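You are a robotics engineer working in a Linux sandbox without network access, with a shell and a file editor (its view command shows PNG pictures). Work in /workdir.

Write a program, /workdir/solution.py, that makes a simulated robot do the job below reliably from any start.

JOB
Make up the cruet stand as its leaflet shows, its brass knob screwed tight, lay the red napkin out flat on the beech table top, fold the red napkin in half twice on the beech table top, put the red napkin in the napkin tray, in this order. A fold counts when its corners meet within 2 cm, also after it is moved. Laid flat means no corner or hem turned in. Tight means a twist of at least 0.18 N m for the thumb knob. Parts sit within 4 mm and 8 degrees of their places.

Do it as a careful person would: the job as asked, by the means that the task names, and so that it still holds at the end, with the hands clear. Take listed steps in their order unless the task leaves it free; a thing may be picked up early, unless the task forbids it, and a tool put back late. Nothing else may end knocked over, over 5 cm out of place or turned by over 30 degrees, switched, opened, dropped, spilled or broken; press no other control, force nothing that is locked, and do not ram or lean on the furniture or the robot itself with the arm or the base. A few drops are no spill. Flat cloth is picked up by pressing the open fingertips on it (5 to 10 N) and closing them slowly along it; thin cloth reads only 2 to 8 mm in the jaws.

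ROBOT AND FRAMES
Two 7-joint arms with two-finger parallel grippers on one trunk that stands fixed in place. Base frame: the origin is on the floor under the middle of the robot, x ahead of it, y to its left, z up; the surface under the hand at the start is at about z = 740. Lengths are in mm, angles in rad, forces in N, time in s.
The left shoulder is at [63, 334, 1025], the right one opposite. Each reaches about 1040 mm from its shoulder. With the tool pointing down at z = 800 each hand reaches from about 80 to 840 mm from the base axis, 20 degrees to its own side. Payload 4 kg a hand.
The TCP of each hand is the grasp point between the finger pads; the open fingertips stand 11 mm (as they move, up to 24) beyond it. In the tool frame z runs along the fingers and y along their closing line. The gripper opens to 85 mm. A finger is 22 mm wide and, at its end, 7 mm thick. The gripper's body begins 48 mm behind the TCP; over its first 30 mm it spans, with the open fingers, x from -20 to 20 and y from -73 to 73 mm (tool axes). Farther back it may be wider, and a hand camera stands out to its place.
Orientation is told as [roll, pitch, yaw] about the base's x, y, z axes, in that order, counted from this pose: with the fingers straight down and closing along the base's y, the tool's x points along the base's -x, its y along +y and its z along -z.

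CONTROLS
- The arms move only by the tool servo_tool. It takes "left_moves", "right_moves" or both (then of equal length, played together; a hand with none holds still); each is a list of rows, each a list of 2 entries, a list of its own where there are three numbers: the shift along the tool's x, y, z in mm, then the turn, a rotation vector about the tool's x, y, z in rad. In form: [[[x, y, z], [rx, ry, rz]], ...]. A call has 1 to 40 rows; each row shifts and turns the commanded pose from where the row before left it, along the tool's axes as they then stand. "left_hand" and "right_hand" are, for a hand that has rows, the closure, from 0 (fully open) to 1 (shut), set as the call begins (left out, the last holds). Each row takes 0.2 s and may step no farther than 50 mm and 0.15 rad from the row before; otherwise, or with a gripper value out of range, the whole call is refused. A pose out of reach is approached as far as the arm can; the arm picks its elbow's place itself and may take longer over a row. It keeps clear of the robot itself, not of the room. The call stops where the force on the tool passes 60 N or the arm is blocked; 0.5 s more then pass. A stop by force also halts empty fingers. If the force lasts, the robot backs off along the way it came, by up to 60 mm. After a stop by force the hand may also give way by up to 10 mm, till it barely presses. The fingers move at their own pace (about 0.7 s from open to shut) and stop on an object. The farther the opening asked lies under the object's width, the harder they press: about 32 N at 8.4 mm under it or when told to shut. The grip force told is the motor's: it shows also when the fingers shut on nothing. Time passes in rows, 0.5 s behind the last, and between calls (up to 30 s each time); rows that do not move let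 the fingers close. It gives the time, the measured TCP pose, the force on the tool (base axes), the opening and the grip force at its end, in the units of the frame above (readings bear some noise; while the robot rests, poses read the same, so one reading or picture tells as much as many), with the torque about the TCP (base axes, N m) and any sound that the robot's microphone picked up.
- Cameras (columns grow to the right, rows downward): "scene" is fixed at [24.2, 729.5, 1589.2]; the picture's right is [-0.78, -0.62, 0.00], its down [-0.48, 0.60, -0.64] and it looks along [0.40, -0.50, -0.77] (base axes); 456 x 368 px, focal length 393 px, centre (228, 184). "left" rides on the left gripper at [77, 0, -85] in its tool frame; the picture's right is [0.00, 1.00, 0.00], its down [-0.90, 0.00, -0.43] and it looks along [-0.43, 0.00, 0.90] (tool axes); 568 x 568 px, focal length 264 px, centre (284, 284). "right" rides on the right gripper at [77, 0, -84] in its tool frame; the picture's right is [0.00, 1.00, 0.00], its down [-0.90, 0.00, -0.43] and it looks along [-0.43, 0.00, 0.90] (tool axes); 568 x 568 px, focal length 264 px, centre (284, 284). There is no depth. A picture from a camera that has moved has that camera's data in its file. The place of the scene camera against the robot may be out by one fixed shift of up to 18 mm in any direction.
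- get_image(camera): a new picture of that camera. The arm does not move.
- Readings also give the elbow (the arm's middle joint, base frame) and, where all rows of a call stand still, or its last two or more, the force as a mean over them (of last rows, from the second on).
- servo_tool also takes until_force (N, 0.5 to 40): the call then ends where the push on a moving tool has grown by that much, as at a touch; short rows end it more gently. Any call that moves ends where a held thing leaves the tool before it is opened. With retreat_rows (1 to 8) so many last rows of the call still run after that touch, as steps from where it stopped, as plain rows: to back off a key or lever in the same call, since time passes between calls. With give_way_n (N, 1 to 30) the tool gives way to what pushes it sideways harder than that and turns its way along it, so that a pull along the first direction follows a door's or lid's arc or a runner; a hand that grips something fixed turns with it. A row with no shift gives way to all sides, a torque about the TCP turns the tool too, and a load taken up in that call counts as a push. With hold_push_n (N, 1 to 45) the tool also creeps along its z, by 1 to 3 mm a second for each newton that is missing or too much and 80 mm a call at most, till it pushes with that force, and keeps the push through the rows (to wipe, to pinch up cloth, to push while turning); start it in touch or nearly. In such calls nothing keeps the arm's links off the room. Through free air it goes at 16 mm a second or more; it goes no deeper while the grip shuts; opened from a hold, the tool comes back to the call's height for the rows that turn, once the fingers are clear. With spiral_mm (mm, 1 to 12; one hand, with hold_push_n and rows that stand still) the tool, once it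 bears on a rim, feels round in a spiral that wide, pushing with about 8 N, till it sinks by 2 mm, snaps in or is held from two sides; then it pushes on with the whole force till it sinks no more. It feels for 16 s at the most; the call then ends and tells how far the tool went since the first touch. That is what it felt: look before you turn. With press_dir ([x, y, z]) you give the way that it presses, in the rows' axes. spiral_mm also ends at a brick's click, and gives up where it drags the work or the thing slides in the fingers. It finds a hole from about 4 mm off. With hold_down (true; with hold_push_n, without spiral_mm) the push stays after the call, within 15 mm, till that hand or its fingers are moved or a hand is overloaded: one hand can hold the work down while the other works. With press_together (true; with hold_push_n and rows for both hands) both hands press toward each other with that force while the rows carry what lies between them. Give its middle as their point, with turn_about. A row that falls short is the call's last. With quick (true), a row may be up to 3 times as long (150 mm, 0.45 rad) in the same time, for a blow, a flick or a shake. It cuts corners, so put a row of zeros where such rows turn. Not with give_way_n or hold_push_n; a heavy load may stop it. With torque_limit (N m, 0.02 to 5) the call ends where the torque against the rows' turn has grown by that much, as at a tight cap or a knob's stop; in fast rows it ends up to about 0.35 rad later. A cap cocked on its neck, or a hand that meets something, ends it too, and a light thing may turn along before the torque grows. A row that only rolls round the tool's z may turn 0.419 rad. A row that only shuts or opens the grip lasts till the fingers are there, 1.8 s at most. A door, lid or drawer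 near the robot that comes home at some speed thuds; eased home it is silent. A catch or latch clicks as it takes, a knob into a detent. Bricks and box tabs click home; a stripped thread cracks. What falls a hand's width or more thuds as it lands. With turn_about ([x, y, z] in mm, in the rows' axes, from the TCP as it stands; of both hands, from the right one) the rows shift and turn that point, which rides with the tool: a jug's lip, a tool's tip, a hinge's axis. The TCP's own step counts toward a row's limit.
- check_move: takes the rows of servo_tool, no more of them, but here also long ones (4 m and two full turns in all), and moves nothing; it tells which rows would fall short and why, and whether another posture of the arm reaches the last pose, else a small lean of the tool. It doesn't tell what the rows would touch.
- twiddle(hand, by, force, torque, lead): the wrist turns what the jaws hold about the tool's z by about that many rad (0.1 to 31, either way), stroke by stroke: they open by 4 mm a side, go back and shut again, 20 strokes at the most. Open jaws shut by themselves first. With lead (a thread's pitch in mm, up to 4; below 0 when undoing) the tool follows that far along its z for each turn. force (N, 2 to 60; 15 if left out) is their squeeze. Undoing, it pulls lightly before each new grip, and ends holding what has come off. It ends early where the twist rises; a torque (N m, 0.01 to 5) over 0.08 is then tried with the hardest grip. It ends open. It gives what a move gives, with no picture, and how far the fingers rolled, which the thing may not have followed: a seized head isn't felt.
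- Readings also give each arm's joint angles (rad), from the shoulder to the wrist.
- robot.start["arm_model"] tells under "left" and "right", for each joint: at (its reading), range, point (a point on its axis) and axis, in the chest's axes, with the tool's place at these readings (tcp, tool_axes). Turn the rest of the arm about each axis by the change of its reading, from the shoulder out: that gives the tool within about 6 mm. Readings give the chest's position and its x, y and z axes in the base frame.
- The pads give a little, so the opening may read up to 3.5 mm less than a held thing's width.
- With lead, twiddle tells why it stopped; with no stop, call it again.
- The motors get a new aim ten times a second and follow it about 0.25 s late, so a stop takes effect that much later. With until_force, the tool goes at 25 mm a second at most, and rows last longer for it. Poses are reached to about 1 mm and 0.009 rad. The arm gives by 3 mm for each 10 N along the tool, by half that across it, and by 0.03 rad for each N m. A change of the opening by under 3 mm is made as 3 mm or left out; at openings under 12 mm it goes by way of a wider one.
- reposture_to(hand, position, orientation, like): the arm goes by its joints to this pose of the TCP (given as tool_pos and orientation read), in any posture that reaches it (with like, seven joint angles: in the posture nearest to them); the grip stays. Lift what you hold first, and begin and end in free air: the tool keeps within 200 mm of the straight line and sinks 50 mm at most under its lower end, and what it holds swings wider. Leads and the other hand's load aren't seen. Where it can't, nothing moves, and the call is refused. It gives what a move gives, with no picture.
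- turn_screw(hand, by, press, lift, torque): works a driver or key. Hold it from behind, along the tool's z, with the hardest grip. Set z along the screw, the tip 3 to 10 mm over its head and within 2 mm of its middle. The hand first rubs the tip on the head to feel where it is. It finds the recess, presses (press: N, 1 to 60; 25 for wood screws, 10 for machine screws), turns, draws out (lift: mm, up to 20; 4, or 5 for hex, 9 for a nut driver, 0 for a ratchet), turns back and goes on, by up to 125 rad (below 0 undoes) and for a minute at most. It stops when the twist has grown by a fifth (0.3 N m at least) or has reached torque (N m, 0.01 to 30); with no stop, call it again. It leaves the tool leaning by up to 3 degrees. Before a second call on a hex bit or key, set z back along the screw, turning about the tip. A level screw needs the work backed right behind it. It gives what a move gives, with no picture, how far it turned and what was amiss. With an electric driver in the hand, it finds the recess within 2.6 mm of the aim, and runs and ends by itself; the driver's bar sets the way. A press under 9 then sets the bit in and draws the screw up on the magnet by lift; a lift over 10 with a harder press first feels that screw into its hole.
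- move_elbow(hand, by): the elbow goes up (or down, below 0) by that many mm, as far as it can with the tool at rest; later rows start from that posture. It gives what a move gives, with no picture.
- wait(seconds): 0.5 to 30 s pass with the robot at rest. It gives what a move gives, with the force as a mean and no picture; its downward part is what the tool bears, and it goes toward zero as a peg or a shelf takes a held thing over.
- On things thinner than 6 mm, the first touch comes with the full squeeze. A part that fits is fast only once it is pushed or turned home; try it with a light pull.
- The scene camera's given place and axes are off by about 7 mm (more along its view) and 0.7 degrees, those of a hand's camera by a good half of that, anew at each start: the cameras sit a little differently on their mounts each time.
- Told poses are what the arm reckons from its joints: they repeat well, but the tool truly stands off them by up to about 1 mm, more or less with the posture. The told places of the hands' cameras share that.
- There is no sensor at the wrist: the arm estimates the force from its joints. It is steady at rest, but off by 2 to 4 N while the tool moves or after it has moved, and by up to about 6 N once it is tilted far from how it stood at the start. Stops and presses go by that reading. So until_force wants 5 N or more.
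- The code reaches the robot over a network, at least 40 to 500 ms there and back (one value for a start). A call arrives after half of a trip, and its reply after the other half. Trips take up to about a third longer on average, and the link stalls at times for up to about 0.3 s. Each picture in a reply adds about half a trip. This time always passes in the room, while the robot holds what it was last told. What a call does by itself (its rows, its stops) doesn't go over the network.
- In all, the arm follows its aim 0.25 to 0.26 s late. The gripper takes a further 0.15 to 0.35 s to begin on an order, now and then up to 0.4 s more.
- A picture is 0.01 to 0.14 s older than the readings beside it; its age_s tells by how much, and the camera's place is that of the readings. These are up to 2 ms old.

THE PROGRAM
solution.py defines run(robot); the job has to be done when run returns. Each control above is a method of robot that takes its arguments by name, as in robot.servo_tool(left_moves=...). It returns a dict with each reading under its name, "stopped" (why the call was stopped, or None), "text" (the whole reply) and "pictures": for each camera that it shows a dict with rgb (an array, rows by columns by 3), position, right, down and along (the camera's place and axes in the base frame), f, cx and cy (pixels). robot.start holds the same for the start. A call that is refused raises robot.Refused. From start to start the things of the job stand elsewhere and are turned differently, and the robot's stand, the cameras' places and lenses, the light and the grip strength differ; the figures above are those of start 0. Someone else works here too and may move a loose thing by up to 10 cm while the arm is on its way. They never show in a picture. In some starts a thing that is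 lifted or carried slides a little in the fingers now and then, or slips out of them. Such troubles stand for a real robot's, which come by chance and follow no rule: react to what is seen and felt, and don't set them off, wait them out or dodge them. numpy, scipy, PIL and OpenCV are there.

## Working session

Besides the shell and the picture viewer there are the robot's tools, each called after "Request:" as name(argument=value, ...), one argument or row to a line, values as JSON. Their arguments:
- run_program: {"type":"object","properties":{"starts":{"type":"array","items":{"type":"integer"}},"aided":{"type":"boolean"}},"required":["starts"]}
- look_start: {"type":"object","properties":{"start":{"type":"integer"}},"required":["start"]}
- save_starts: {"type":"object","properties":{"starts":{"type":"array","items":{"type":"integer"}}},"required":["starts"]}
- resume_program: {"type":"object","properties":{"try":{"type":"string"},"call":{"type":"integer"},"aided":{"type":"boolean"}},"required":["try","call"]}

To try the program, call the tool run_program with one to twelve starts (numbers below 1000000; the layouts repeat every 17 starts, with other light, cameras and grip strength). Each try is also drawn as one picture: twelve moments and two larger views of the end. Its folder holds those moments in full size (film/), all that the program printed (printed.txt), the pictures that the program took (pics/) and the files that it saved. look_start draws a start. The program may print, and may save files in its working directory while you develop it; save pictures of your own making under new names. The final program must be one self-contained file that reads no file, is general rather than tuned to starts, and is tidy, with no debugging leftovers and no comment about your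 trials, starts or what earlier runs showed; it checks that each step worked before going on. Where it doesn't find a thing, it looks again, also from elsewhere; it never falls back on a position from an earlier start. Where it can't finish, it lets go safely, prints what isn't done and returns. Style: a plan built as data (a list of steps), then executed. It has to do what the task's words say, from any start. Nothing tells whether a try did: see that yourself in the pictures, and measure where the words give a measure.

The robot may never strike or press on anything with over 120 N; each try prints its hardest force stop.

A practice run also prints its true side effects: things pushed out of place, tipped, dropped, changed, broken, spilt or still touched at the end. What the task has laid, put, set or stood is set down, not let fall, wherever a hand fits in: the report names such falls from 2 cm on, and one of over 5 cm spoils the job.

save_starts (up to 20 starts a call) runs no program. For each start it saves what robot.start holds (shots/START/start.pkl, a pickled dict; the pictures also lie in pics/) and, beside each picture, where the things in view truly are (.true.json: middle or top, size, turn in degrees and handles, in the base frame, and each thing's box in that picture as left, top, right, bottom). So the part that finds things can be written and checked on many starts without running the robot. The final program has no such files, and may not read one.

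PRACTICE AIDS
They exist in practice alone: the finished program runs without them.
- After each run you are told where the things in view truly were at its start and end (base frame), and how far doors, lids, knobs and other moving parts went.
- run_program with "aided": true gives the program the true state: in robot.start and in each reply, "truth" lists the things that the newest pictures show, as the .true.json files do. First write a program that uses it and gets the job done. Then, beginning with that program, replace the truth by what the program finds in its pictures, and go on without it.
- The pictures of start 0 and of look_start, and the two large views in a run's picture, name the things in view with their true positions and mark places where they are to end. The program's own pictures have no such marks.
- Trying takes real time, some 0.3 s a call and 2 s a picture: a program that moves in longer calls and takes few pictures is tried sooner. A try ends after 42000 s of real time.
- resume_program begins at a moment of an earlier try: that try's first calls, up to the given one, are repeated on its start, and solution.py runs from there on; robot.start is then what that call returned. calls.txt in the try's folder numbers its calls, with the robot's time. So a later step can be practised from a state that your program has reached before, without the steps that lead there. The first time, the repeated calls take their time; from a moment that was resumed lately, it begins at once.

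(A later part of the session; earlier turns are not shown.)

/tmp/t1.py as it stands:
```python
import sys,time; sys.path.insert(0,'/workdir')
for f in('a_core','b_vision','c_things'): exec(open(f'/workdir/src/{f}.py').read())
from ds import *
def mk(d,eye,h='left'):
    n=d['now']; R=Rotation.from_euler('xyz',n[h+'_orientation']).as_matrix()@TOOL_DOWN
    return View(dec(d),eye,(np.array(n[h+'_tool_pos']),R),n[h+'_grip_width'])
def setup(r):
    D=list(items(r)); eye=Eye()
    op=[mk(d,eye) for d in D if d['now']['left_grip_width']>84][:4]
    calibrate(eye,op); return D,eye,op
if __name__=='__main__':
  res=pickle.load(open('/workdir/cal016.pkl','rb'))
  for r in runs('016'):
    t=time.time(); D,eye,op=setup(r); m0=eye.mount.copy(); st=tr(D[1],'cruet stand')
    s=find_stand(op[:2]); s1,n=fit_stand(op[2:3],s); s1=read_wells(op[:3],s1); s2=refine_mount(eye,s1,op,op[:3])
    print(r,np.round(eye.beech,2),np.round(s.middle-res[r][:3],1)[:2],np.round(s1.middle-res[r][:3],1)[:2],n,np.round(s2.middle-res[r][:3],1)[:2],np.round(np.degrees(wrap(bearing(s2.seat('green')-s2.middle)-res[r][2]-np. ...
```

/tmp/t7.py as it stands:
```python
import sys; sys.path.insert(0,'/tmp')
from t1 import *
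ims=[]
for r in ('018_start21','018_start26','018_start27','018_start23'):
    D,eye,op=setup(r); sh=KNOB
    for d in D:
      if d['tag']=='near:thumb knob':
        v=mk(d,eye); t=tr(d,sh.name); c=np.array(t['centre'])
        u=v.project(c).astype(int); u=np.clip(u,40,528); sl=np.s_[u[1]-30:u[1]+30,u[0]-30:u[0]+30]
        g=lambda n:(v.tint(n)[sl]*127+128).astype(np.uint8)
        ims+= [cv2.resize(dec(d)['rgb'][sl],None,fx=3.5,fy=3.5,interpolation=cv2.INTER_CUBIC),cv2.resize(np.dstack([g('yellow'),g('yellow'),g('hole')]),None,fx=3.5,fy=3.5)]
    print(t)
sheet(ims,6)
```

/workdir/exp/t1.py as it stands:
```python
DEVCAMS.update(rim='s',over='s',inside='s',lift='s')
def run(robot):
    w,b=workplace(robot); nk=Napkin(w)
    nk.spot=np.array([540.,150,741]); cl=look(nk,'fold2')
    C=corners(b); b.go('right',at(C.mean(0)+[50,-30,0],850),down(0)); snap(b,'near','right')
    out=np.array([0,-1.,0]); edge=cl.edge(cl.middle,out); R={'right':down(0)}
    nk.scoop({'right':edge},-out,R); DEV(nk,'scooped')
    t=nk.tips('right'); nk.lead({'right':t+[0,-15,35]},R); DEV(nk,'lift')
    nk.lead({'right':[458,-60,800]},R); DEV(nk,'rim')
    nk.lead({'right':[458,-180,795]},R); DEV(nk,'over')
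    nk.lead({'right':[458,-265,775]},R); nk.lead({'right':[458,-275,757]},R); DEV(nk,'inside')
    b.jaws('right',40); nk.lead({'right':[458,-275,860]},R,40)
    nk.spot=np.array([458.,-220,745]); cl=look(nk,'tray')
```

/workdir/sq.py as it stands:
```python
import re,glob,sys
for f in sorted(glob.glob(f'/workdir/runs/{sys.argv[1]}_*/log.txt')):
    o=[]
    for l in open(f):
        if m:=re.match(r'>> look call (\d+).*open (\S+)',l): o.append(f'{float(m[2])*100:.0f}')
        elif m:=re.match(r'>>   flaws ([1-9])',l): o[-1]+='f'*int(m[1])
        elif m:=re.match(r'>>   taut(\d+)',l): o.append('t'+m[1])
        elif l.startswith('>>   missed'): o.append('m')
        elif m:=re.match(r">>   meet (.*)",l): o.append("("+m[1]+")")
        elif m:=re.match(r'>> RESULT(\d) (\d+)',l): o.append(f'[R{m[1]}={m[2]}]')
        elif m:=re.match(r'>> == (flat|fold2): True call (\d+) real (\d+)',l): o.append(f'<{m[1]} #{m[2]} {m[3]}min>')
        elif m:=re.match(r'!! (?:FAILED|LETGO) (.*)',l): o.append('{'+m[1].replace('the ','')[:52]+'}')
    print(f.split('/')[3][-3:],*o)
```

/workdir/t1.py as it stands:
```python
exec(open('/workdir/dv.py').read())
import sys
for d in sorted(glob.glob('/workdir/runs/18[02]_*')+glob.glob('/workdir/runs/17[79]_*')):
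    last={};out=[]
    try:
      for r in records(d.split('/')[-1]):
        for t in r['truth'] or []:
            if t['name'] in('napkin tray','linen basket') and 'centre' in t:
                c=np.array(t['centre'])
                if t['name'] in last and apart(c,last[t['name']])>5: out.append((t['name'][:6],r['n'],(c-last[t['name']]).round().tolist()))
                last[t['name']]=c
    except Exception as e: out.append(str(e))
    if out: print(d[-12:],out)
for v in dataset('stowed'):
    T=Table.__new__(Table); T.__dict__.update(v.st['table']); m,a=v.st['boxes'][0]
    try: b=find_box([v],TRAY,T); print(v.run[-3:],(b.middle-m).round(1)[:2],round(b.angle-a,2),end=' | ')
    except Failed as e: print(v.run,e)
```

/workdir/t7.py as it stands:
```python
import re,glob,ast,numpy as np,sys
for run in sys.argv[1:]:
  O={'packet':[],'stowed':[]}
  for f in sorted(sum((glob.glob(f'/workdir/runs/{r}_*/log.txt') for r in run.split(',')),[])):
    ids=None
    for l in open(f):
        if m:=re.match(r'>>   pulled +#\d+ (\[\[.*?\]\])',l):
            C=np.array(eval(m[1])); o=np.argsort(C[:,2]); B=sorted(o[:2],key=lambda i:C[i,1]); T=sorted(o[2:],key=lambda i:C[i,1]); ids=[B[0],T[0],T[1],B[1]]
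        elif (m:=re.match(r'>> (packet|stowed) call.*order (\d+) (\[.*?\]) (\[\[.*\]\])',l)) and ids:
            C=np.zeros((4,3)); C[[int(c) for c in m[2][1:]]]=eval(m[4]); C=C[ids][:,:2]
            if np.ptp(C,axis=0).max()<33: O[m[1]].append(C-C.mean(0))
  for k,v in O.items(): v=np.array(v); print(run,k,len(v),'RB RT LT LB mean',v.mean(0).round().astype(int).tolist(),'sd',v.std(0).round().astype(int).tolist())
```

Request:
run_program(
  starts=[199,200,201,202,203,204,205,206,207,208,211,214],
  aided=true,
)

```text
start 199: the program ran to its end; ended at 2079 s after 1045 calls; force stops 0; side effects: none; picture: runs/185_start199/film.png
truly, at the start (base frame, mm): cruet stand middle [590.0, 251.0, 803.0], turned -155.0 degrees; handle post middle [467.0, 420.0, 796.0], turned -74.0 degrees; salt shaker middle [394.0, 246.0, 778.0], turned 158.0 degrees; pepper shaker middle [336.0, 480.0, 778.0], turned 87.0 degrees; sesame oil cruet middle [319.0, 317.0, 784.0], turned 26.0 degrees; rice vinegar cruet middle [383.0, 64.0, 784.0], turned -24.0 degrees; thumb knob middle [335.0, 191.0, 751.0], turned 137.0 degrees; red napkin middle [719.0, -308.0, 770.0], its own corners [[713.0, -179.0, 759.0], [615.0, -338.0, 756.0], [746.0, -439.0, 757.0], [819.0, -275.0, 757.0]], 32% lying open; beech table top top [598.0, 0.0, 740.0], turned -90.0 degrees; napkin tray top [408.0, -320.0, 745.0], turned -90.0 degrees; napkin tray middle [408.0, -320.0, 754.0], turned -90.0 degrees; peg board middle [438.0, 412.0, 755.0], turned -74.0 degrees; leaflet middle [816.0, 255.0, 873.0], turned -95.0 degrees; linen basket middle [718.0, -309.0, 758.0], turned -115.0 degrees
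truly, at the end (base frame, mm): cruet stand middle [607.0, 394.0, 803.0], turned -168.0 degrees; handle post middle [606.0, 395.0, 810.0], turned -110.0 degrees; salt shaker middle [637.0, 441.0, 790.0], turned 34.0 degrees; pepper shaker middle [560.0, 424.0, 790.0], turned 46.0 degrees; sesame oil cruet middle [653.0, 364.0, 796.0], turned 158.0 degrees; rice vinegar cruet middle [577.0, 349.0, 796.0], turned 34.0 degrees; thumb knob middle [607.0, 394.0, 865.0], turned 73.0 degrees; red napkin middle [410.0, -319.0, 750.0], its own corners [[326.0, -388.0, 755.0], [332.0, -389.0, 748.0], [332.0, -390.0, 753.0], [337.0, -393.0, 754.0]], 27% lying open; beech table top top [598.0, 0.0, 740.0], turned -90.0 degrees; napkin tray top [408.0, -320.0, 745.0], turned -90.0 degrees; peg board middle [438.0, 412.0, 755.0], turned -74.0 degrees; napkin tray middle [408.0, -320.0, 754.0], turned -90.0 degrees; splash collar middle [373.0, -615.0, 753.0], turned -90.0 degrees; linen basket middle [716.0, -308.0, 758.0], turned -115.0 degrees; leaflet middle [816.0, 255.0, 873.0], turned -95.0 degrees
Trouble with 'fold the napkin in half': the napkin is not in the left hand
All steps are done.
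All steps are done.

start 200: the program ran to its end; ended at 2272 s after 1259 calls; force stops 0; side effects: none; picture: runs/185_start200/film.png
truly, at the start (base frame, mm): cruet stand middle [671.0, 417.0, 803.0], turned 101.0 degrees; handle post middle [466.0, 494.0, 796.0], turned -102.0 degrees; salt shaker middle [584.0, 541.0, 778.0], turned -48.0 degrees; pepper shaker middle [565.0, 175.0, 778.0], turned 53.0 degrees; sesame oil cruet middle [415.0, 179.0, 784.0], turned 151.0 degrees; rice vinegar cruet middle [404.0, 423.0, 784.0], turned 0.0 degrees; thumb knob middle [404.0, 589.0, 751.0], turned 107.0 degrees; red napkin middle [766.0, -114.0, 770.0], its own corners [[735.0, 12.0, 759.0], [669.0, -163.0, 756.0], [816.0, -238.0, 757.0], [857.0, -63.0, 757.0]], 32% lying open; beech table top top [698.0, 100.0, 740.0], turned -90.0 degrees; napkin tray top [508.0, -220.0, 745.0], turned -90.0 degrees; peg board middle [436.0, 500.0, 755.0], turned -102.0 degrees; napkin tray middle [508.0, -220.0, 754.0], turned -90.0 degrees
truly, at the end (base frame, mm): cruet stand middle [672.0, 495.0, 803.0], turned 101.0 degrees; handle post middle [671.0, 495.0, 810.0], turned -97.0 degrees; salt shaker middle [717.0, 464.0, 790.0], turned 89.0 degrees; pepper shaker middle [703.0, 541.0, 790.0], turned -72.0 degrees; sesame oil cruet middle [640.0, 449.0, 796.0], turned -150.0 degrees; rice vinegar cruet middle [625.0, 527.0, 796.0], turned -115.0 degrees; thumb knob middle [672.0, 495.0, 865.0], turned 73.0 degrees; red napkin middle [510.0, -224.0, 749.0], its own corners [[423.0, -288.0, 751.0], [439.0, -283.0, 752.0], [430.0, -299.0, 746.0], [424.0, -299.0, 749.0]], 28% lying open; beech table top top [698.0, 100.0, 740.0], turned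 -90.0 degrees; napkin tray top [509.0, -223.0, 745.0], turned -89.0 degrees; splash collar middle [473.0, -515.0, 753.0], turned -90.0 degrees; peg board middle [435.0, 515.0, 755.0], turned -95.0 degrees; napkin tray middle [509.0, -223.0, 754.0], turned -89.0 degrees; enamel pot middle [648.0, -635.0, 781.0], turned -90.0 degrees; pot ring middle [463.0, -680.0, 747.0], turned -90.0 degrees
Trouble with 'put the rice vinegar cruet in its well': stopped in row 3 (left hand): the held thing left the tool; the commanded pose is now the measured one
Trouble with 'put the rice vinegar cruet in its well': stopped in row 4 (left hand): the held thing left the tool; the commanded pose is now the measured one
Trouble with 'check the second fold': the corners of the napkin do not meet
Trouble with 'check the napkin in the tray': the corners of the napkin do not meet

start 201: the program ran to its end; ended at 2138 s after 1154 calls; force stops 0; side effects: tt napkin is still touched; picture: runs/185_start201/film.png
truly, at the start (base frame, mm): cruet stand middle [667.0, 110.0, 803.0], turned -113.0 degrees; handle post middle [538.0, 392.0, 796.0], turned -74.0 degrees; salt shaker middle [517.0, 266.0, 778.0], turned 53.0 degrees; pepper shaker middle [479.0, 37.0, 778.0], turned 44.0 degrees; sesame oil cruet middle [444.0, 277.0, 784.0], turned -143.0 degrees; rice vinegar cruet middle [600.0, 284.0, 784.0], turned 17.0 degrees; thumb knob middle [612.0, 341.0, 751.0], turned -60.0 degrees; red napkin middle [798.0, -372.0, 770.0], its own corners [[808.0, -242.0, 759.0], [691.0, -388.0, 756.0], [808.0, -504.0, 757.0], [901.0, -351.0, 757.0]], 32% lying open; beech table top top [698.0, -50.0, 740.0], turned -90.0 degrees; napkin tray top [508.0, -370.0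, 745.0], turned -90.0 degrees; napkin tray middle [508.0, -370.0, 754.0], turned -90.0 degrees; peg board middle [509.0, 383.0, 755.0], turned -74.0 degrees; leaflet middle [922.0, 174.0, 873.0], turned -92.0 degrees
truly, at the end (base frame, mm): cruet stand middle [673.0, 343.0, 803.0], turned -115.0 degrees; handle post middle [672.0, 342.0, 810.0], turned -108.0 degrees; salt shaker middle [654.0, 395.0, 790.0], turned -173.0 degrees; pepper shaker middle [620.0, 324.0, 790.0], turned 65.0 degrees; sesame oil cruet middle [723.0, 361.0, 796.0], turned 58.0 degrees; rice vinegar cruet middle [691.0, 291.0, 796.0], turned 120.0 degrees; thumb knob middle [673.0, 343.0, 865.0], turned -26.0 degrees; red napkin middle [422.0, 68.0, 743.0], its own corners [[319.0, 208.0, 757.0], [389.0, -98.0, 741.0], [386.0, -99.0, 742.0], [319.0, 201.0, 753.0]], 51% lying open; beech table top top [698.0, -50.0, 740.0], turned -90.0 degrees; peg board middle [509.0, 383.0, 755.0], turned -74.0 degrees
Trouble with 'put the post over the rod': stopped in row 2 (left hand): the held thing left the tool; the commanded pose is now the measured one
Trouble with 'put the salt shaker in its well': stopped in row 3 (left hand): the held thing left the tool; the commanded pose is now the measured one
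Trouble with 'fold the napkin in half': the fingers took too much or too little of the corners
Trouble with 'check the first fold': the corners of the napkin do not meet

start 202: the program ran to its end; ended at 2140 s after 1080 calls; force stops 0; side effects: none; picture: runs/185_start202/film.png
truly, at the start (base frame, mm): cruet stand middle [669.0, 289.0, 803.0], turned 38.0 degrees; handle post middle [435.0, 493.0, 796.0], turned -93.0 degrees; salt shaker middle [427.0, 377.0, 778.0], turned -131.0 degrees; pepper shaker middle [499.0, 169.0, 778.0], turned 22.0 degrees; sesame oil cruet middle [603.0, 469.0, 784.0], turned -74.0 degrees; rice vinegar cruet middle [436.0, 311.0, 784.0], turned -118.0 degrees; thumb knob middle [355.0, 541.0, 751.0], turned 91.0 degrees; red napkin middle [724.0, -161.0, 770.0], its own corners [[630.0, -71.0, 759.0], [669.0, -254.0, 756.0], [833.0, -238.0, 757.0], [773.0, -68.0, 757.0]], 31% lying open; beech table top top [648.0, 50.0, 740.0], turned -90.0 degrees; napkin tray top [458.0, -270.0, 745.0], turned -90.0 degrees; peg board middle [406.0, 495.0, 755.0], turned -94.0 degrees; napkin tray middle [458.0, -270.0, 754.0], turned -90.0 degrees; linen basket middle [723.0, -162.0, 758.0], turned -72.0 degrees
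truly, at the end (base frame, mm): cruet stand middle [671.0, 446.0, 803.0], turned 35.0 degrees; handle post middle [671.0, 446.0, 810.0], turned -102.0 degrees; salt shaker middle [662.0, 392.0, 790.0], turned -47.0 degrees; pepper shaker middle [725.0, 437.0, 790.0], turned -166.0 degrees; sesame oil cruet middle [616.0, 456.0, 796.0], turned -88.0 degrees; rice vinegar cruet middle [681.0, 501.0, 796.0], turned 100.0 degrees; thumb knob middle [671.0, 446.0, 865.0], turned 132.0 degrees; red napkin middle [476.0, 149.0, 742.0], its own corners [[637.0, 315.0, 741.0], [639.0, -2.0, 742.0], [324.0, -9.0, 742.0], [326.0, 303.0, 749.0]], 99% lying open; beech table top top [648.0, 50.0, 740.0], turned -90.0 degrees; napkin tray top [458.0, -270.0, 745.0], turned -90.0 degrees; peg board middle [405.0, 495.0, 755.0], turned -94.0 degrees
Trouble with 'fold the napkin in half': the fingers did not take the corners cleanly
All steps are done.
Trouble with 'check the first fold': the corners of the napkin do not meet
Trouble with 'fold the napkin in half': the fingers did not take the corners cleanly
Trouble with 'fold the napkin in half': the fingers took too much or too little of the corners

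start 203: the program ran to its end; ended at 1914 s after 1054 calls; force stops 0; side effects: none; picture: runs/185_start203/film.png
truly, at the start (base frame, mm): cruet stand middle [702.0, 248.0, 803.0], turned -81.0 degrees; handle post middle [561.0, 331.0, 796.0], turned -88.0 degrees; salt shaker middle [431.0, 136.0, 778.0], turned -94.0 degrees; pepper shaker middle [549.0, 237.0, 778.0], turned -71.0 degrees; sesame oil cruet middle [449.0, 38.0, 784.0], turned 39.0 degrees; rice vinegar cruet middle [577.0, 98.0, 784.0], turned 77.0 degrees; thumb knob middle [634.0, 85.0, 751.0], turned -90.0 degrees; red napkin middle [793.0, -384.0, 770.0], its own corners [[738.0, -266.0, 759.0], [707.0, -451.0, 756.0], [866.0, -495.0, 757.0], [872.0, -316.0, 757.0]], 31% lying open; beech table top top [748.0, -100.0, 740.0], turned -90.0 degrees; napkin tray top [558.0, -420.0, 745.0], turned -90.0 degrees; napkin tray middle [558.0, -420.0, 754.0], turned -90.0 degrees; peg board middle [531.0, 330.0, 755.0], turned -88.0 degrees
truly, at the end (base frame, mm): cruet stand middle [707.0, 293.0, 803.0], turned -84.0 degrees; handle post middle [708.0, 294.0, 810.0], turned -100.0 degrees; salt shaker middle [665.0, 329.0, 790.0], turned -154.0 degrees; pepper shaker middle [672.0, 251.0, 790.0], turned -27.0 degrees; sesame oil cruet middle [742.0, 335.0, 796.0], turned -88.0 degrees; rice vinegar cruet middle [750.0, 258.0, 796.0], turned -140.0 degrees; thumb knob middle [707.0, 293.0, 865.0], turned -110.0 degrees; red napkin middle [550.0, -421.0, 753.0], its own corners [[472.0, -493.0, 750.0], [479.0, -490.0, 747.0], [474.0, -491.0, 748.0], [475.0, -496.0, 747.0]], 25% lying open; beech table top top [748.0, -100.0, 740.0], turned -90.0 degrees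; napkin tray top [558.0, -420.0, 745.0], turned -90.0 degrees; napkin tray middle [558.0, -420.0, 754.0], turned -90.0 degrees; peg board middle [531.0, 330.0, 755.0], turned -88.0 degrees
Trouble with 'fold the napkin in half': the fingers did not take the corners cleanly
Trouble with 'check the second fold': a corner of the napkin stands up
All steps are done.

start 204: the program ran to its end; ended at 2211 s after 1099 calls; force stops 0; side effects: tt napkin is still touched; picture: runs/185_start204/film.png
truly, at the start (base frame, mm): cruet stand middle [625.0, 358.0, 803.0], turned -108.0 degrees; handle post middle [487.0, 543.0, 796.0], turned -90.0 degrees; salt shaker middle [344.0, 370.0, 778.0], turned -42.0 degrees; pepper shaker middle [376.0, 288.0, 778.0], turned 62.0 degrees; sesame oil cruet middle [481.0, 378.0, 784.0], turned -110.0 degrees; rice vinegar cruet middle [376.0, 443.0, 784.0], turned -11.0 degrees; thumb knob middle [441.0, 585.0, 751.0], turned -153.0 degrees; red napkin middle [765.0, -213.0, 770.0], its own corners [[749.0, -84.0, 759.0], [663.0, -251.0, 756.0], [801.0, -341.0, 757.0], [862.0, -172.0, 757.0]], 32% lying open; beech table top top [648.0, 100.0, 740.0], turned -90.0 degrees; napkin tray top [458.0, -220.0, 745.0], turned -90.0 degrees; napkin tray middle [458.0, -220.0, 754.0], turned -90.0 degrees; peg board middle [457.0, 543.0, 755.0], turned -90.0 degrees; leaflet middle [848.0, 332.0, 873.0], turned -89.0 degrees; linen basket middle [764.0, -214.0, 758.0], turned -111.0 degrees
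truly, at the end (base frame, mm): cruet stand middle [620.0, 490.0, 803.0], turned -110.0 degrees; handle post middle [620.0, 490.0, 810.0], turned -85.0 degrees; salt shaker middle [597.0, 540.0, 790.0], turned -101.0 degrees; pepper shaker middle [570.0, 467.0, 790.0], turned 85.0 degrees; sesame oil cruet middle [671.0, 513.0, 796.0], turned 92.0 degrees; rice vinegar cruet middle [643.0, 439.0, 796.0], turned 109.0 degrees; thumb knob middle [620.0, 490.0, 865.0], turned -167.0 degrees; red napkin middle [288.0, 86.0, 950.0], its own corners [[320.0, 234.0, 789.0], [260.0, 194.0, 1044.0], [254.0, -30.0, 1062.0], [307.0, -67.0, 814.0]], 15% lying open; beech table top top [648.0, 100.0, 740.0], turned -90.0 degrees; napkin tray top [459.0, -222.0, 745.0], turned -90.0 degrees; napkin tray middle [459.0, -222.0, 754.0], turned -90.0 degrees
All steps are done.
Trouble with 'lay the napkin out flat': the right hand cannot reach [357. 181. 799.]
Trouble with 'fold the napkin in half': the fingers took too much or too little of the corners

start 205: the program ran to its end; ended at 2195 s after 945 calls; force stops 0; side effects: none; picture: runs/185_start205/film.png
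truly, at the start (base frame, mm): cruet stand middle [659.0, 187.0, 803.0], turned -142.0 degrees; handle post middle [492.0, 449.0, 796.0], turned -94.0 degrees; salt shaker middle [414.0, 209.0, 778.0], turned 176.0 degrees; pepper shaker middle [530.0, 344.0, 778.0], turned -1.0 degrees; sesame oil cruet middle [402.0, 363.0, 784.0], turned -102.0 degrees; rice vinegar cruet middle [408.0, 119.0, 784.0], turned 19.0 degrees; thumb knob middle [589.0, 456.0, 751.0], turned 152.0 degrees; red napkin middle [741.0, -240.0, 770.0], its own corners [[677.0, -126.0, 759.0], [661.0, -313.0, 756.0], [822.0, -345.0, 757.0], [815.0, -165.0, 757.0]], 33% lying open; beech table top top [698.0, 50.0, 740.0], turned -90.0 degrees; napkin tray top [508.0, -270.0, 745.0], turned -90.0 degrees; napkin tray middle [508.0, -270.0, 754.0], turned -90.0 degrees; linen basket middle [740.0, -241.0, 758.0], turned -89.0 degrees; peg board middle [462.0, 451.0, 755.0], turned -94.0 degrees; splash collar middle [473.0, -565.0, 753.0], turned -90.0 degrees
truly, at the end (base frame, mm): cruet stand middle [662.0, 446.0, 803.0], turned -138.0 degrees; handle post middle [662.0, 445.0, 810.0], turned -33.0 degrees; salt shaker middle [664.0, 500.0, 790.0], turned 76.0 degrees; pepper shaker middle [606.0, 447.0, 790.0], turned 119.0 degrees; sesame oil cruet middle [718.0, 443.0, 796.0], turned 84.0 degrees; rice vinegar cruet middle [659.0, 389.0, 796.0], turned 106.0 degrees; thumb knob middle [662.0, 446.0, 865.0], turned -168.0 degrees; red napkin middle [510.0, -265.0, 751.0], its own corners [[432.0, -347.0, 746.0], [431.0, -338.0, 747.0], [444.0, -345.0, 747.0], [433.0, -331.0, 751.0]], 25% lying open; napkin tray top [508.0, -270.0, 745.0], turned -90.0 degrees; peg board middle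 [461.0, 451.0, 755.0], turned -94.0 degrees; napkin tray middle [508.0, -270.0, 754.0], turned -90.0 degrees; splash collar middle [473.0, -565.0, 753.0], turned -90.0 degrees; linen basket middle [738.0, -241.0, 758.0], turned -88.0 degrees
Trouble with 'put the pepper shaker in its well': stopped in row 3 (left hand): the held thing left the tool; the commanded pose is now the measured one
Trouble with 'put the pepper shaker in its well': the left hand cannot reach [606.  25. 787.]
Trouble with 'fold the napkin in half': the fingers took too much or too little of the corners
Trouble with 'fold the napkin in half': the fingers took too much or too little of the corners
All steps are done.

start 206: the program ran to its end; ended at 2089 s after 1175 calls; force stops 0; side effects: tt napkin is still touched; picture: runs/185_start206/film.png
truly, at the start (base frame, mm): cruet stand middle [568.0, 281.0, 803.0], turned -31.0 degrees; handle post middle [463.0, 506.0, 796.0], turned -82.0 degrees; salt shaker middle [351.0, 174.0, 778.0], turned -4.0 degrees; pepper shaker middle [368.0, 572.0, 778.0], turned -167.0 degrees; sesame oil cruet middle [409.0, 251.0, 784.0], turned 179.0 degrees; rice vinegar cruet middle [576.0, 489.0, 784.0], turned 133.0 degrees; thumb knob middle [425.0, 579.0, 751.0], turned -160.0 degrees; red napkin middle [774.0, -151.0, 770.0], its own corners [[703.0, -42.0, 759.0], [700.0, -229.0, 756.0], [863.0, -250.0, 757.0], [843.0, -71.0, 757.0]], 32% lying open; beech table top top [648.0, 100.0, 740.0], turned -90.0 degrees; napkin tray top [458.0, -220.0, 745.0], turned -90.0 degrees; napkin tray middle [458.0, -220.0, 754.0], turned -90.0 degrees; linen basket middle [773.0, -152.0, 758.0], turned -85.0 degrees; peg board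 middle [434.0, 502.0, 755.0], turned -82.0 degrees
truly, at the end (base frame, mm): cruet stand middle [601.0, 494.0, 803.0], turned -30.0 degrees; handle post middle [601.0, 494.0, 810.0], turned -98.0 degrees; salt shaker middle [546.0, 480.0, 790.0], turned 4.0 degrees; pepper shaker middle [614.0, 441.0, 790.0], turned -64.0 degrees; sesame oil cruet middle [587.0, 547.0, 796.0], turned 96.0 degrees; rice vinegar cruet middle [654.0, 508.0, 796.0], turned -32.0 degrees; thumb knob middle [601.0, 494.0, 865.0], turned 160.0 degrees; red napkin middle [426.0, 166.0, 746.0], its own corners [[311.0, 78.0, 742.0], [551.0, 213.0, 741.0], [328.0, 338.0, 741.0], [326.0, 26.0, 743.0]], 59% lying open; napkin tray top [461.0, -235.0, 745.0], turned -88.0 degrees; peg board middle [433.0, 502.0, 755.0], turned -82.0 degrees; napkin tray middle [461.0, -235.0, 754.0], turned -88.0 degrees; leaflet middle [861.0, 324.0, 873.0], turned -87.0 degrees; linen basket middle [773.0, -150.0, 758.0], turned -85.0 degrees
Trouble with 'start the knob on the thread': stopped in row 5 (left hand): the held thing left the tool; the commanded pose is now the measured one
All steps are done.
Trouble with 'fold the napkin in half': the fingers did not take the corners cleanly
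Trouble with 'fold the napkin in half': the fingers took too much or too little of the corners
Trouble with 'check the first fold': the corners of the napkin do not meet

start 207: the program ran to its end; ended at 2342 s after 1264 calls; force stops 0; side effects: none; picture: runs/185_start207/film.png
truly, at the start (base frame, mm): cruet stand middle [580.0, 233.0, 803.0], turned 65.0 degrees; handle post middle [446.0, 401.0, 796.0], turned -91.0 degrees; salt shaker middle [618.0, 411.0, 778.0], turned 162.0 degrees; pepper shaker middle [351.0, 205.0, 778.0], turned 147.0 degrees; sesame oil cruet middle [357.0, 575.0, 784.0], turned 18.0 degrees; rice vinegar cruet middle [540.0, 532.0, 784.0], turned 27.0 degrees; thumb knob middle [414.0, 284.0, 751.0], turned 123.0 degrees; red napkin middle [733.0, -199.0, 770.0], its own corners [[739.0, -69.0, 759.0], [627.0, -219.0, 756.0], [747.0, -331.0, 757.0], [835.0, -175.0, 757.0]], 32% lying open; beech table top top [598.0, 100.0, 740.0], turned -90.0 degrees; napkin tray top [408.0, -220.0, 745.0], turned -90.0 degrees; napkin tray middle [408.0, -220.0, 754.0], turned -90.0 degrees; peg board middle [416.0, 402.0, 755.0], turned -91.0 degrees; leaflet middle [807.0, 312.0, 873.0], turned -86.0 degrees; linen basket middle [732.0, -199.0, 758.0], turned -121.0 degrees
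truly, at the end (base frame, mm): cruet stand middle [581.0, 496.0, 803.0], turned 56.0 degrees; handle post middle [581.0, 495.0, 810.0], turned -92.0 degrees; salt shaker middle [593.0, 441.0, 790.0], turned -95.0 degrees; pepper shaker middle [637.0, 506.0, 790.0], turned -26.0 degrees; sesame oil cruet middle [527.0, 485.0, 796.0], turned 61.0 degrees; rice vinegar cruet middle [571.0, 549.0, 796.0], turned -57.0 degrees; thumb knob middle [581.0, 496.0, 865.0], turned 106.0 degrees; red napkin middle [319.0, 146.0, 743.0], its own corners [[213.0, 265.0, 737.0], [229.0, 291.0, 717.0], [278.0, -22.0, 741.0], [275.0, -21.0, 748.0]], 50% lying open; beech table top top [598.0, 100.0, 740.0], turned -90.0 degrees; peg board middle [416.0, 402.0, 755.0], turned -91.0 degrees; napkin tray middle [408.0, -220.0, 754.0], turned -90.0 degrees
Trouble with 'check the second fold': the corners of the napkin do not meet
Trouble with 'check the first fold': the corners of the napkin do not meet
Trouble with 'fold the napkin in half': the fingers did not take the corners cleanly
Trouble with 'fold the napkin in half again': the fingers did not take all layers
Trouble with 'check the first fold': the corners of the napkin do not meet
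Trouble with 'lay the napkin out flat': the left hand cannot reach [262. 263. 772.]
Trouble with 'lay the napkin out flat': the left hand cannot reach [261. 264. 772.]
Trouble with 'lay the napkin out flat': the left hand cannot reach [260. 264. 772.]
Trouble with 'lay the napkin out flat': the left hand cannot reach [258. 266. 772.]
Trouble with 'lay the napkin out flat': the left hand cannot reach [262. 264. 772.]
Trouble with 'lay the napkin out flat': the left hand cannot reach [258. 266. 772.]
Trouble with 'lay the napkin out flat': the left hand cannot reach [261. 266. 772.]
Trouble with 'lay the napkin out flat': the left hand cannot reach [261. 265. 772.]

start 208: the program ran to its end; ended at 2251 s after 1110 calls; force stops 0; side effects: tt napkin is still touched; picture: runs/185_start208/film.png
truly, at the start (base frame, mm): cruet stand middle [565.0, 253.0, 803.0], turned -69.0 degrees; handle post middle [418.0, 491.0, 796.0], turned -93.0 degrees; salt shaker middle [400.0, 207.0, 778.0], turned 45.0 degrees; pepper shaker middle [279.0, 488.0, 778.0], turned 118.0 degrees; sesame oil cruet middle [468.0, 397.0, 784.0], turned -160.0 degrees; rice vinegar cruet middle [373.0, 306.0, 784.0], turned 91.0 degrees; thumb knob middle [345.0, 537.0, 756.0], turned 165.0 degrees; red napkin middle [661.0, -243.0, 770.0], its own corners [[610.0, -124.0, 759.0], [573.0, -307.0, 756.0], [730.0, -357.0, 757.0], [742.0, -178.0, 757.0]], 32% lying open; beech table top top [598.0, 50.0, 740.0], turned -90.0 degrees; napkin tray top [408.0, -270.0, 745.0], turned -90.0 degrees; linen basket middle [659.0, -244.0, 758.0], turned -95.0 degrees; napkin tray middle [408.0, -270.0, 754.0], turned -90.0 degrees; leaflet middle [800.0, 292.0, 873.0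], turned -86.0 degrees; peg board middle [389.0, 492.0, 755.0], turned -93.0 degrees
truly, at the end (base frame, mm): cruet stand middle [560.0, 440.0, 803.0], turned -71.0 degrees; handle post middle [559.0, 440.0, 810.0], turned -85.0 degrees; salt shaker middle [510.0, 465.0, 790.0], turned 34.0 degrees; pepper shaker middle [535.0, 390.0, 790.0], turned -167.0 degrees; sesame oil cruet middle [585.0, 491.0, 796.0], turned -41.0 degrees; rice vinegar cruet middle [609.0, 415.0, 796.0], turned -120.0 degrees; thumb knob middle [560.0, 440.0, 865.0], turned 151.0 degrees; red napkin middle [331.0, 145.0, 744.0], its own corners [[219.0, 289.0, 759.0], [289.0, -17.0, 741.0], [296.0, -13.0, 746.0], [234.0, 286.0, 757.0]], 48% lying open; napkin tray top [408.0, -270.0, 745.0], turned -90.0 degrees; peg board middle [389.0, 492.0, 755.0], turned -93.0 degrees; leaflet middle [800.0, 292.0, 873.0], turned -86.0 degrees
Trouble with 'put the sesame oil cruet in its well': the sesame oil cruet has turned in the fingers
Trouble with 'check the first fold': the corners of the napkin do not meet
All steps are done.

start 211: the program ran to its end; ended at 1999 s after 936 calls; force stops 0; side effects: none; picture: runs/185_start211/film.png
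truly, at the start (base frame, mm): cruet stand middle [691.0, 426.0, 803.0], turned -15.0 degrees; handle post middle [480.0, 469.0, 796.0], turned -109.0 degrees; salt shaker middle [400.0, 250.0, 778.0], turned -143.0 degrees; pepper shaker middle [570.0, 485.0, 778.0], turned -13.0 degrees; sesame oil cruet middle [482.0, 147.0, 784.0], turned 74.0 degrees; rice vinegar cruet middle [404.0, 376.0, 784.0], turned 89.0 degrees; thumb knob middle [642.0, 244.0, 751.0], turned -66.0 degrees; red napkin middle [789.0, -300.0, 770.0], its own corners [[721.0, -189.0, 759.0], [712.0, -376.0, 756.0], [874.0, -402.0, 757.0], [860.0, -223.0, 757.0]], 32% lying open; beech table top top [698.0, 50.0, 740.0], turned -90.0 degrees; napkin tray top [508.0, -270.0, 745.0], turned -90.0 degrees; peg board middle [451.0, 479.0, 755.0], turned -109.0 degrees; napkin tray middle [508.0, -270.0, 754.0], turned -90.0 degrees; leaflet middle [914.0, 211.0, 873.0], turned -85.0 degrees; linen basket middle [788.0, -301.0, 758.0], turned -87.0 degrees
truly, at the end (base frame, mm): cruet stand middle [691.0, 426.0, 803.0], turned -15.0 degrees; handle post middle [692.0, 426.0, 810.0], turned -87.0 degrees; salt shaker middle [643.0, 397.0, 790.0], turned -116.0 degrees; pepper shaker middle [719.0, 378.0, 790.0], turned 108.0 degrees; sesame oil cruet middle [663.0, 474.0, 796.0], turned 17.0 degrees; rice vinegar cruet middle [740.0, 454.0, 796.0], turned -53.0 degrees; thumb knob middle [691.0, 426.0, 865.0], turned -45.0 degrees; red napkin middle [508.0, -258.0, 752.0], its own corners [[428.0, -332.0, 746.0], [435.0, -331.0, 752.0], [434.0, -335.0, 752.0], [437.0, -332.0, 750.0]], 26% lying open; beech table top top [698.0, 50.0, 740.0], turned -90.0 degrees; napkin tray top [508.0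, -270.0, 745.0], turned -90.0 degrees; peg board middle [451.0, 479.0, 755.0], turned -109.0 degrees; napkin tray middle [508.0, -270.0, 754.0], turned -90.0 degrees; splash collar middle [473.0, -565.0, 753.0], turned -90.0 degrees
All steps are done.
All steps are done.

start 214: the program ran to its end; ended at 2406 s after 1114 calls; force stops 0; side effects: tt napkin is still touched; picture: runs/185_start214/film.png
truly, at the start (base frame, mm): cruet stand middle [633.0, 317.0, 803.0], turned -4.0 degrees; handle post middle [464.0, 329.0, 796.0], turned -92.0 degrees; salt shaker middle [339.0, 191.0, 778.0], turned -53.0 degrees; pepper shaker middle [556.0, 151.0, 778.0], turned -170.0 degrees; sesame oil cruet middle [529.0, 69.0, 784.0], turned -12.0 degrees; rice vinegar cruet middle [448.0, 1.0, 784.0], turned 9.0 degrees; thumb knob middle [353.0, 390.0, 751.0], turned -68.0 degrees; red napkin middle [722.0, -320.0, 770.0], its own corners [[682.0, -197.0, 759.0], [629.0, -377.0, 756.0], [782.0, -439.0, 757.0], [809.0, -262.0, 757.0]], 32% lying open; beech table top top [648.0, -50.0, 740.0], turned -90.0 degrees; napkin tray top [458.0, -370.0, 745.0], turned -90.0 degrees; napkin tray middle [458.0, -370.0, 754.0], turned -90.0 degrees; peg board middle [434.0, 330.0, 755.0], turned -92.0 degrees; linen basket middle [721.0, -321.0, 758.0], turned -100.0 degrees; leaflet middle [869.0, 173.0, 873.0], turned -87.0 degrees
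truly, at the end (base frame, mm): cruet stand middle [632.0, 345.0, 803.0], turned -3.0 degrees; handle post middle [631.0, 344.0, 810.0], turned -88.0 degrees; salt shaker middle [591.0, 307.0, 790.0], turned 23.0 degrees; pepper shaker middle [668.0, 303.0, 790.0], turned -34.0 degrees; sesame oil cruet middle [594.0, 385.0, 796.0], turned -79.0 degrees; rice vinegar cruet middle [673.0, 381.0, 796.0], turned -132.0 degrees; thumb knob middle [632.0, 345.0, 865.0], turned -55.0 degrees; red napkin middle [483.0, 39.0, 742.0], its own corners [[324.0, -97.0, 740.0], [639.0, -115.0, 741.0], [635.0, 198.0, 741.0], [321.0, 155.0, 741.0]], 92% lying open; beech table top top [648.0, -50.0, 740.0], turned -90.0 degrees; peg board middle [434.0, 330.0, 755.0], turned -92.0 degrees; napkin tray middle [458.0, -370.0, 754.0], turned -90.0 degrees
Trouble with 'put the salt shaker in its well': the salt shaker has turned in the fingers
All steps are done.
```

```bash
cd /workdir; rm -rf src_185; cp -r src src_185; python3 sq.py 185; python3 t7.py 185; grep -h ">>   lane" runs/185_*/log.txt | sort -k3 -n | head -5
```

```text
199 32 m 45 t306 62 t228 97 <flat #401 23min> t258 {fold napkin in half 429 napkin is not in left hand } 96f t213 79 t228 99 <flat #516 30min> t229 [R1=11] (2 12 98) (up 1) (0 6 99) (up 0) <fold2 #635 38min> [R2=13] (1 4 99) (up 3) [R3=13] (0 4 98) (up 1) {DONE} 24 38 t310 57 t212 93 t229 98 <flat #853 50min> t229 [R1=9] (2 7 98) (up 0) (1 6 71) (up 1) <fold2 #970 57min> [R2=12] (0 2 95) (up 6) [R3=12] (0 5 99) (up 4) {END draw the}
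200 {put rice vinegar cruet in its well 119 stopped in ro} {put rice vinegar cruet in its well 173 stopped in ro} 32 41 t284 56 t181 86 t228 97 <flat #597 26min> t228 [R1=7] (1 2 97) (up 2) (2 10 65) (up 3) <fold2 #719 32min> [R2=24] (25 18 99) {check second fold 732 corners of napkin do not meet } 27 41 m t381 29 42 t255 51 t312 46 t261 87 t230 93f t246 97 <flat #1043 55min> m t229 [R1=14] (9 8 85) (up 2) (7 9 97) (up 0) <fold2 #1180 61min> [R2=19] (16 16 98) (up 3) [R3=22] (1 23 98) {check napkin in tray 1243 corners of napkin do not m} 28
201 {put post over rod 48 stopped in row 2 (left hand): h} {put salt shaker in its well 234 stopped in row 3 (le} 32 55 m t318 68 t212 95f t230 99f t230 88 t214 96f t231 97f t228 83 m t230 96f t233 96 <flat #754 40min> t197 {fold napkin in half 787 fingers took too much or too} 93f t230 85 t228 98 <flat #871 48min> t229 [R1=22] (2 19 87) (up 0) (1 9 50) {check first fold 930 corners of napkin do not meet } 50 m t229 46 t232 49 t212 95 <flat #1059 60min> t229 [R1=18] (1 11 72) (up 0) (1 8 96) (up 0)
202 31 48 t293 56 t227 96 <flat #383 19min> {fold napkin in half 403 fingers did not take corners} 92f t228 97 <flat #450 23min> t229 [R1=9] (1 4 96) (up 1) (1 4 99) (up 0) <fold2 #569 30min> [R2=13] (0 3 99) (up 4) [R3=11] (10 10 98) (up -1) {DONE} 26 38 m t344 50 t227 97f t228 98f t228 83 t242 96 <flat #862 51min> t232 [R1=15] (3 40 30) {check first fold 914 corners of napkin do not meet } 51 t244 98 <flat #963 58min> m {fold napkin in half 986 fingers did not take corners} 97 <flat #998 59min> t195 {fold napkin in half 1031 fingers took too much or to} 96f t228
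203 31 52 m t294 61 t214 99f t231 99f t231 85 t215 96 <flat #508 26min> {fold napkin in half 525 fingers did not take corners} 96f m t246 93 t229 97 <flat #618 33min> t231 [R1=10] (1 7 99) (up 3) (6 12 84) (up 6) <fold2 #736 41min> [R2=18] (15 12 83) (up 14) {check second fold 751 a corner of napkin stands up } 27 40 m t265 87 t229 96 <flat #859 47min> t230 [R1=13] (0 7 95) (up 2) (4 8 97) (up 4) <fold2 #979 55min> [R2=8] (8 6 98) (up 1) [R3=8] (10 8 95) (up 0) {END draw the}
204 32 m 55 m t310 61 t258 68 m t247 95f t214 97f t230 84 t214 100 <flat #569 31min> t231 [R1=11] (1 6 100) (up -1) (1 7 98) (up 2) <fold2 #686 39min> [R2=12] (1 10 95) (up 7) [R3=12] (1 6 99) (up 6) {DONE} 26 {lay napkin out flat 776 right hand cannot reach [357} 34 29 23 36 48 t219 88 t228 98 <flat #952 56min> m t245 {fold napkin in half 990 fingers took too much or too} 96ff t230 84 t231 99 <flat #1077 63min> m t231
205 {put pepper shaker in its well 186 stopped in row 3 (} {put pepper shaker in its well 270 left hand cannot r} 33 39 t323 66 t179 91 t227 93ff m t246 83 t215 94 <flat #622 36min> t246 {fold napkin in half 655 fingers took too much or too} 99 <flat #667 39min> m t215 {fold napkin in half 706 fingers took too much or too} 95f t229 100 <flat #756 46min> t230 [R1=14] (9 12 98) (up 4) (1 18 97) (up 0) <fold2 #874 54min> [R2=16] (1 7 99) (up -2) [R3=18] (0 10 99) (up -3) {END draw the}
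206 {start knob on thread 67 stopped in row 5 (left hand)} 32 42 m t297 63 t229 97 <flat #422 19min> t229 [R1=5] (4 4 98) (up 1) (1 3 99) (up 1) <fold2 #538 25min> [R2=14] (12 8 99) (up -2) [R3=18] (15 19 99) (up -3) {DONE} 25 40 m t250 44 m t258 78 m t229 94f t228 98f t229 81 m t234 91f t213 98 <flat #924 50min> {fold napkin in half 944 fingers did not take corners} 96 <flat #957 51min> t214 {fold napkin in half 990 fingers took too much or too} 99 <flat #1002 54min> t236 [R1=45] (2 23 75) {check first fold 1064 corners of napkin do not meet } 53 48 t246 53 t228 59
207 32 m 57 t315 64 t229 95f t230 97f t230 82 t232 98 <flat #511 28min> t229 [R1=11] (11 11 97) (up 3) (9 9 99) (up 6) <fold2 #633 36min> [R2=21] (28 22 95) {check second fold 649 corners of napkin do not meet } 26 37 m t235 65 t230 99 <flat #764 44min> t230 [R1=18] (7 10 83) (up 4) (20 15 93) {check first fold 826 corners of napkin do not meet } 50 m t249 96 <flat #879 50min> m {fold napkin in half 903 fingers did not take corners} 95f t231 99 <flat #953 56min> t230 [R1=32] (1 15 60) (up 0) (2 8 99) (up 5) {fold napkin in half again 1043 fingers did not take } [R1=36] (56 48 80) {check first fold 1066 corners of napkin do not meet } 50 {lay napkin out flat 1090 left hand cannot reach [262} 50 {lay napkin out flat 1115 left hand cannot reach [261} 50 {lay napkin out flat 1140 left hand cannot reach [260} 50 {lay napkin out flat 1165 left hand cannot reach [258} 50 {lay napkin out flat 1189 left hand cannot reach [262} 50 {lay napkin out flat 1214 left hand cannot reach [258} 50 {lay napkin out flat 1238 left hand cannot reach [261} 50 {lay napkin out flat 1263 left hand cannot reach [261}
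208 {put sesame oil cruet in its well 172 sesame oil crue} 32 37 m t323 57 t231 88 m t229 95 <flat #504 27min> t230 [R1=18] (18 18 99) {check first fold 556 corners of napkin do not meet } 52 t247 98f t229 95f t229 85 t228 100 <flat #714 42min> t230 [R1=13] (1 5 98) (up -1) (0 3 83) (up 0) <fold2 #833 49min> [R2=13] (0 3 99) (up 4) [R3=11] (0 5 100) (up 4) {DONE} 27 37 t337 63 t228 96 <flat #1012 59min> t230 [R1=15] (1 12 96) (up 0) (1 5 75) (up 1)
211 32 42 t281 65 t236 94 t228 96 <flat #413 22min> t230 [R1=10] (10 8 99) (up 1) (0 6 98) (up 2) <fold2 #534 31min> [R2=16] (3 5 99) (up 1) [R3=14] (0 12 99) (up -2) {DONE} 27 37 t247 86 t216 90 t212 98 <flat #746 46min> t228 [R1=15] (1 5 100) (up 2) (2 4 97) (up 0) <fold2 #864 55min> [R2=13] (8 13 95) (up 2) [R3=9] (6 9 98) (up 3) {END draw the}
214 {put salt shaker in its well 284 salt shaker has turn} 32 42 t291 57 m t195 83 t211 94ff t231 95ff m t198 77 t214 99f t231 97f t231 82 t231 98 <flat #786 45min> t232 [R1=2] (2 5 99) (up 0) (4 2 93) (up 1) <fold2 #906 52min> [R2=12] (0 5 100) (up -1) [R3=13] (1 12 98) (up -1) {DONE} 26 37 t381 53 t230 96f t231
185 packet 12 RB RT LT LB mean [[-2, 0], [-2, 2], [2, -2], [1, 0]] sd [[3, 3], [3, 4], [4, 3], [5, 3]]
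185 stowed 11 RB RT LT LB mean [[0, 0], [-1, 0], [1, -3], [0, 4]] sd [[3, 3], [3, 3], [4, 3], [5, 4]]
>>   lane 8 1.0 0
>>   lane 11 1.0 0
>>   lane 11 1.0 0
>>   lane 11 1.0 0
>>   lane 16 1.0 0
```

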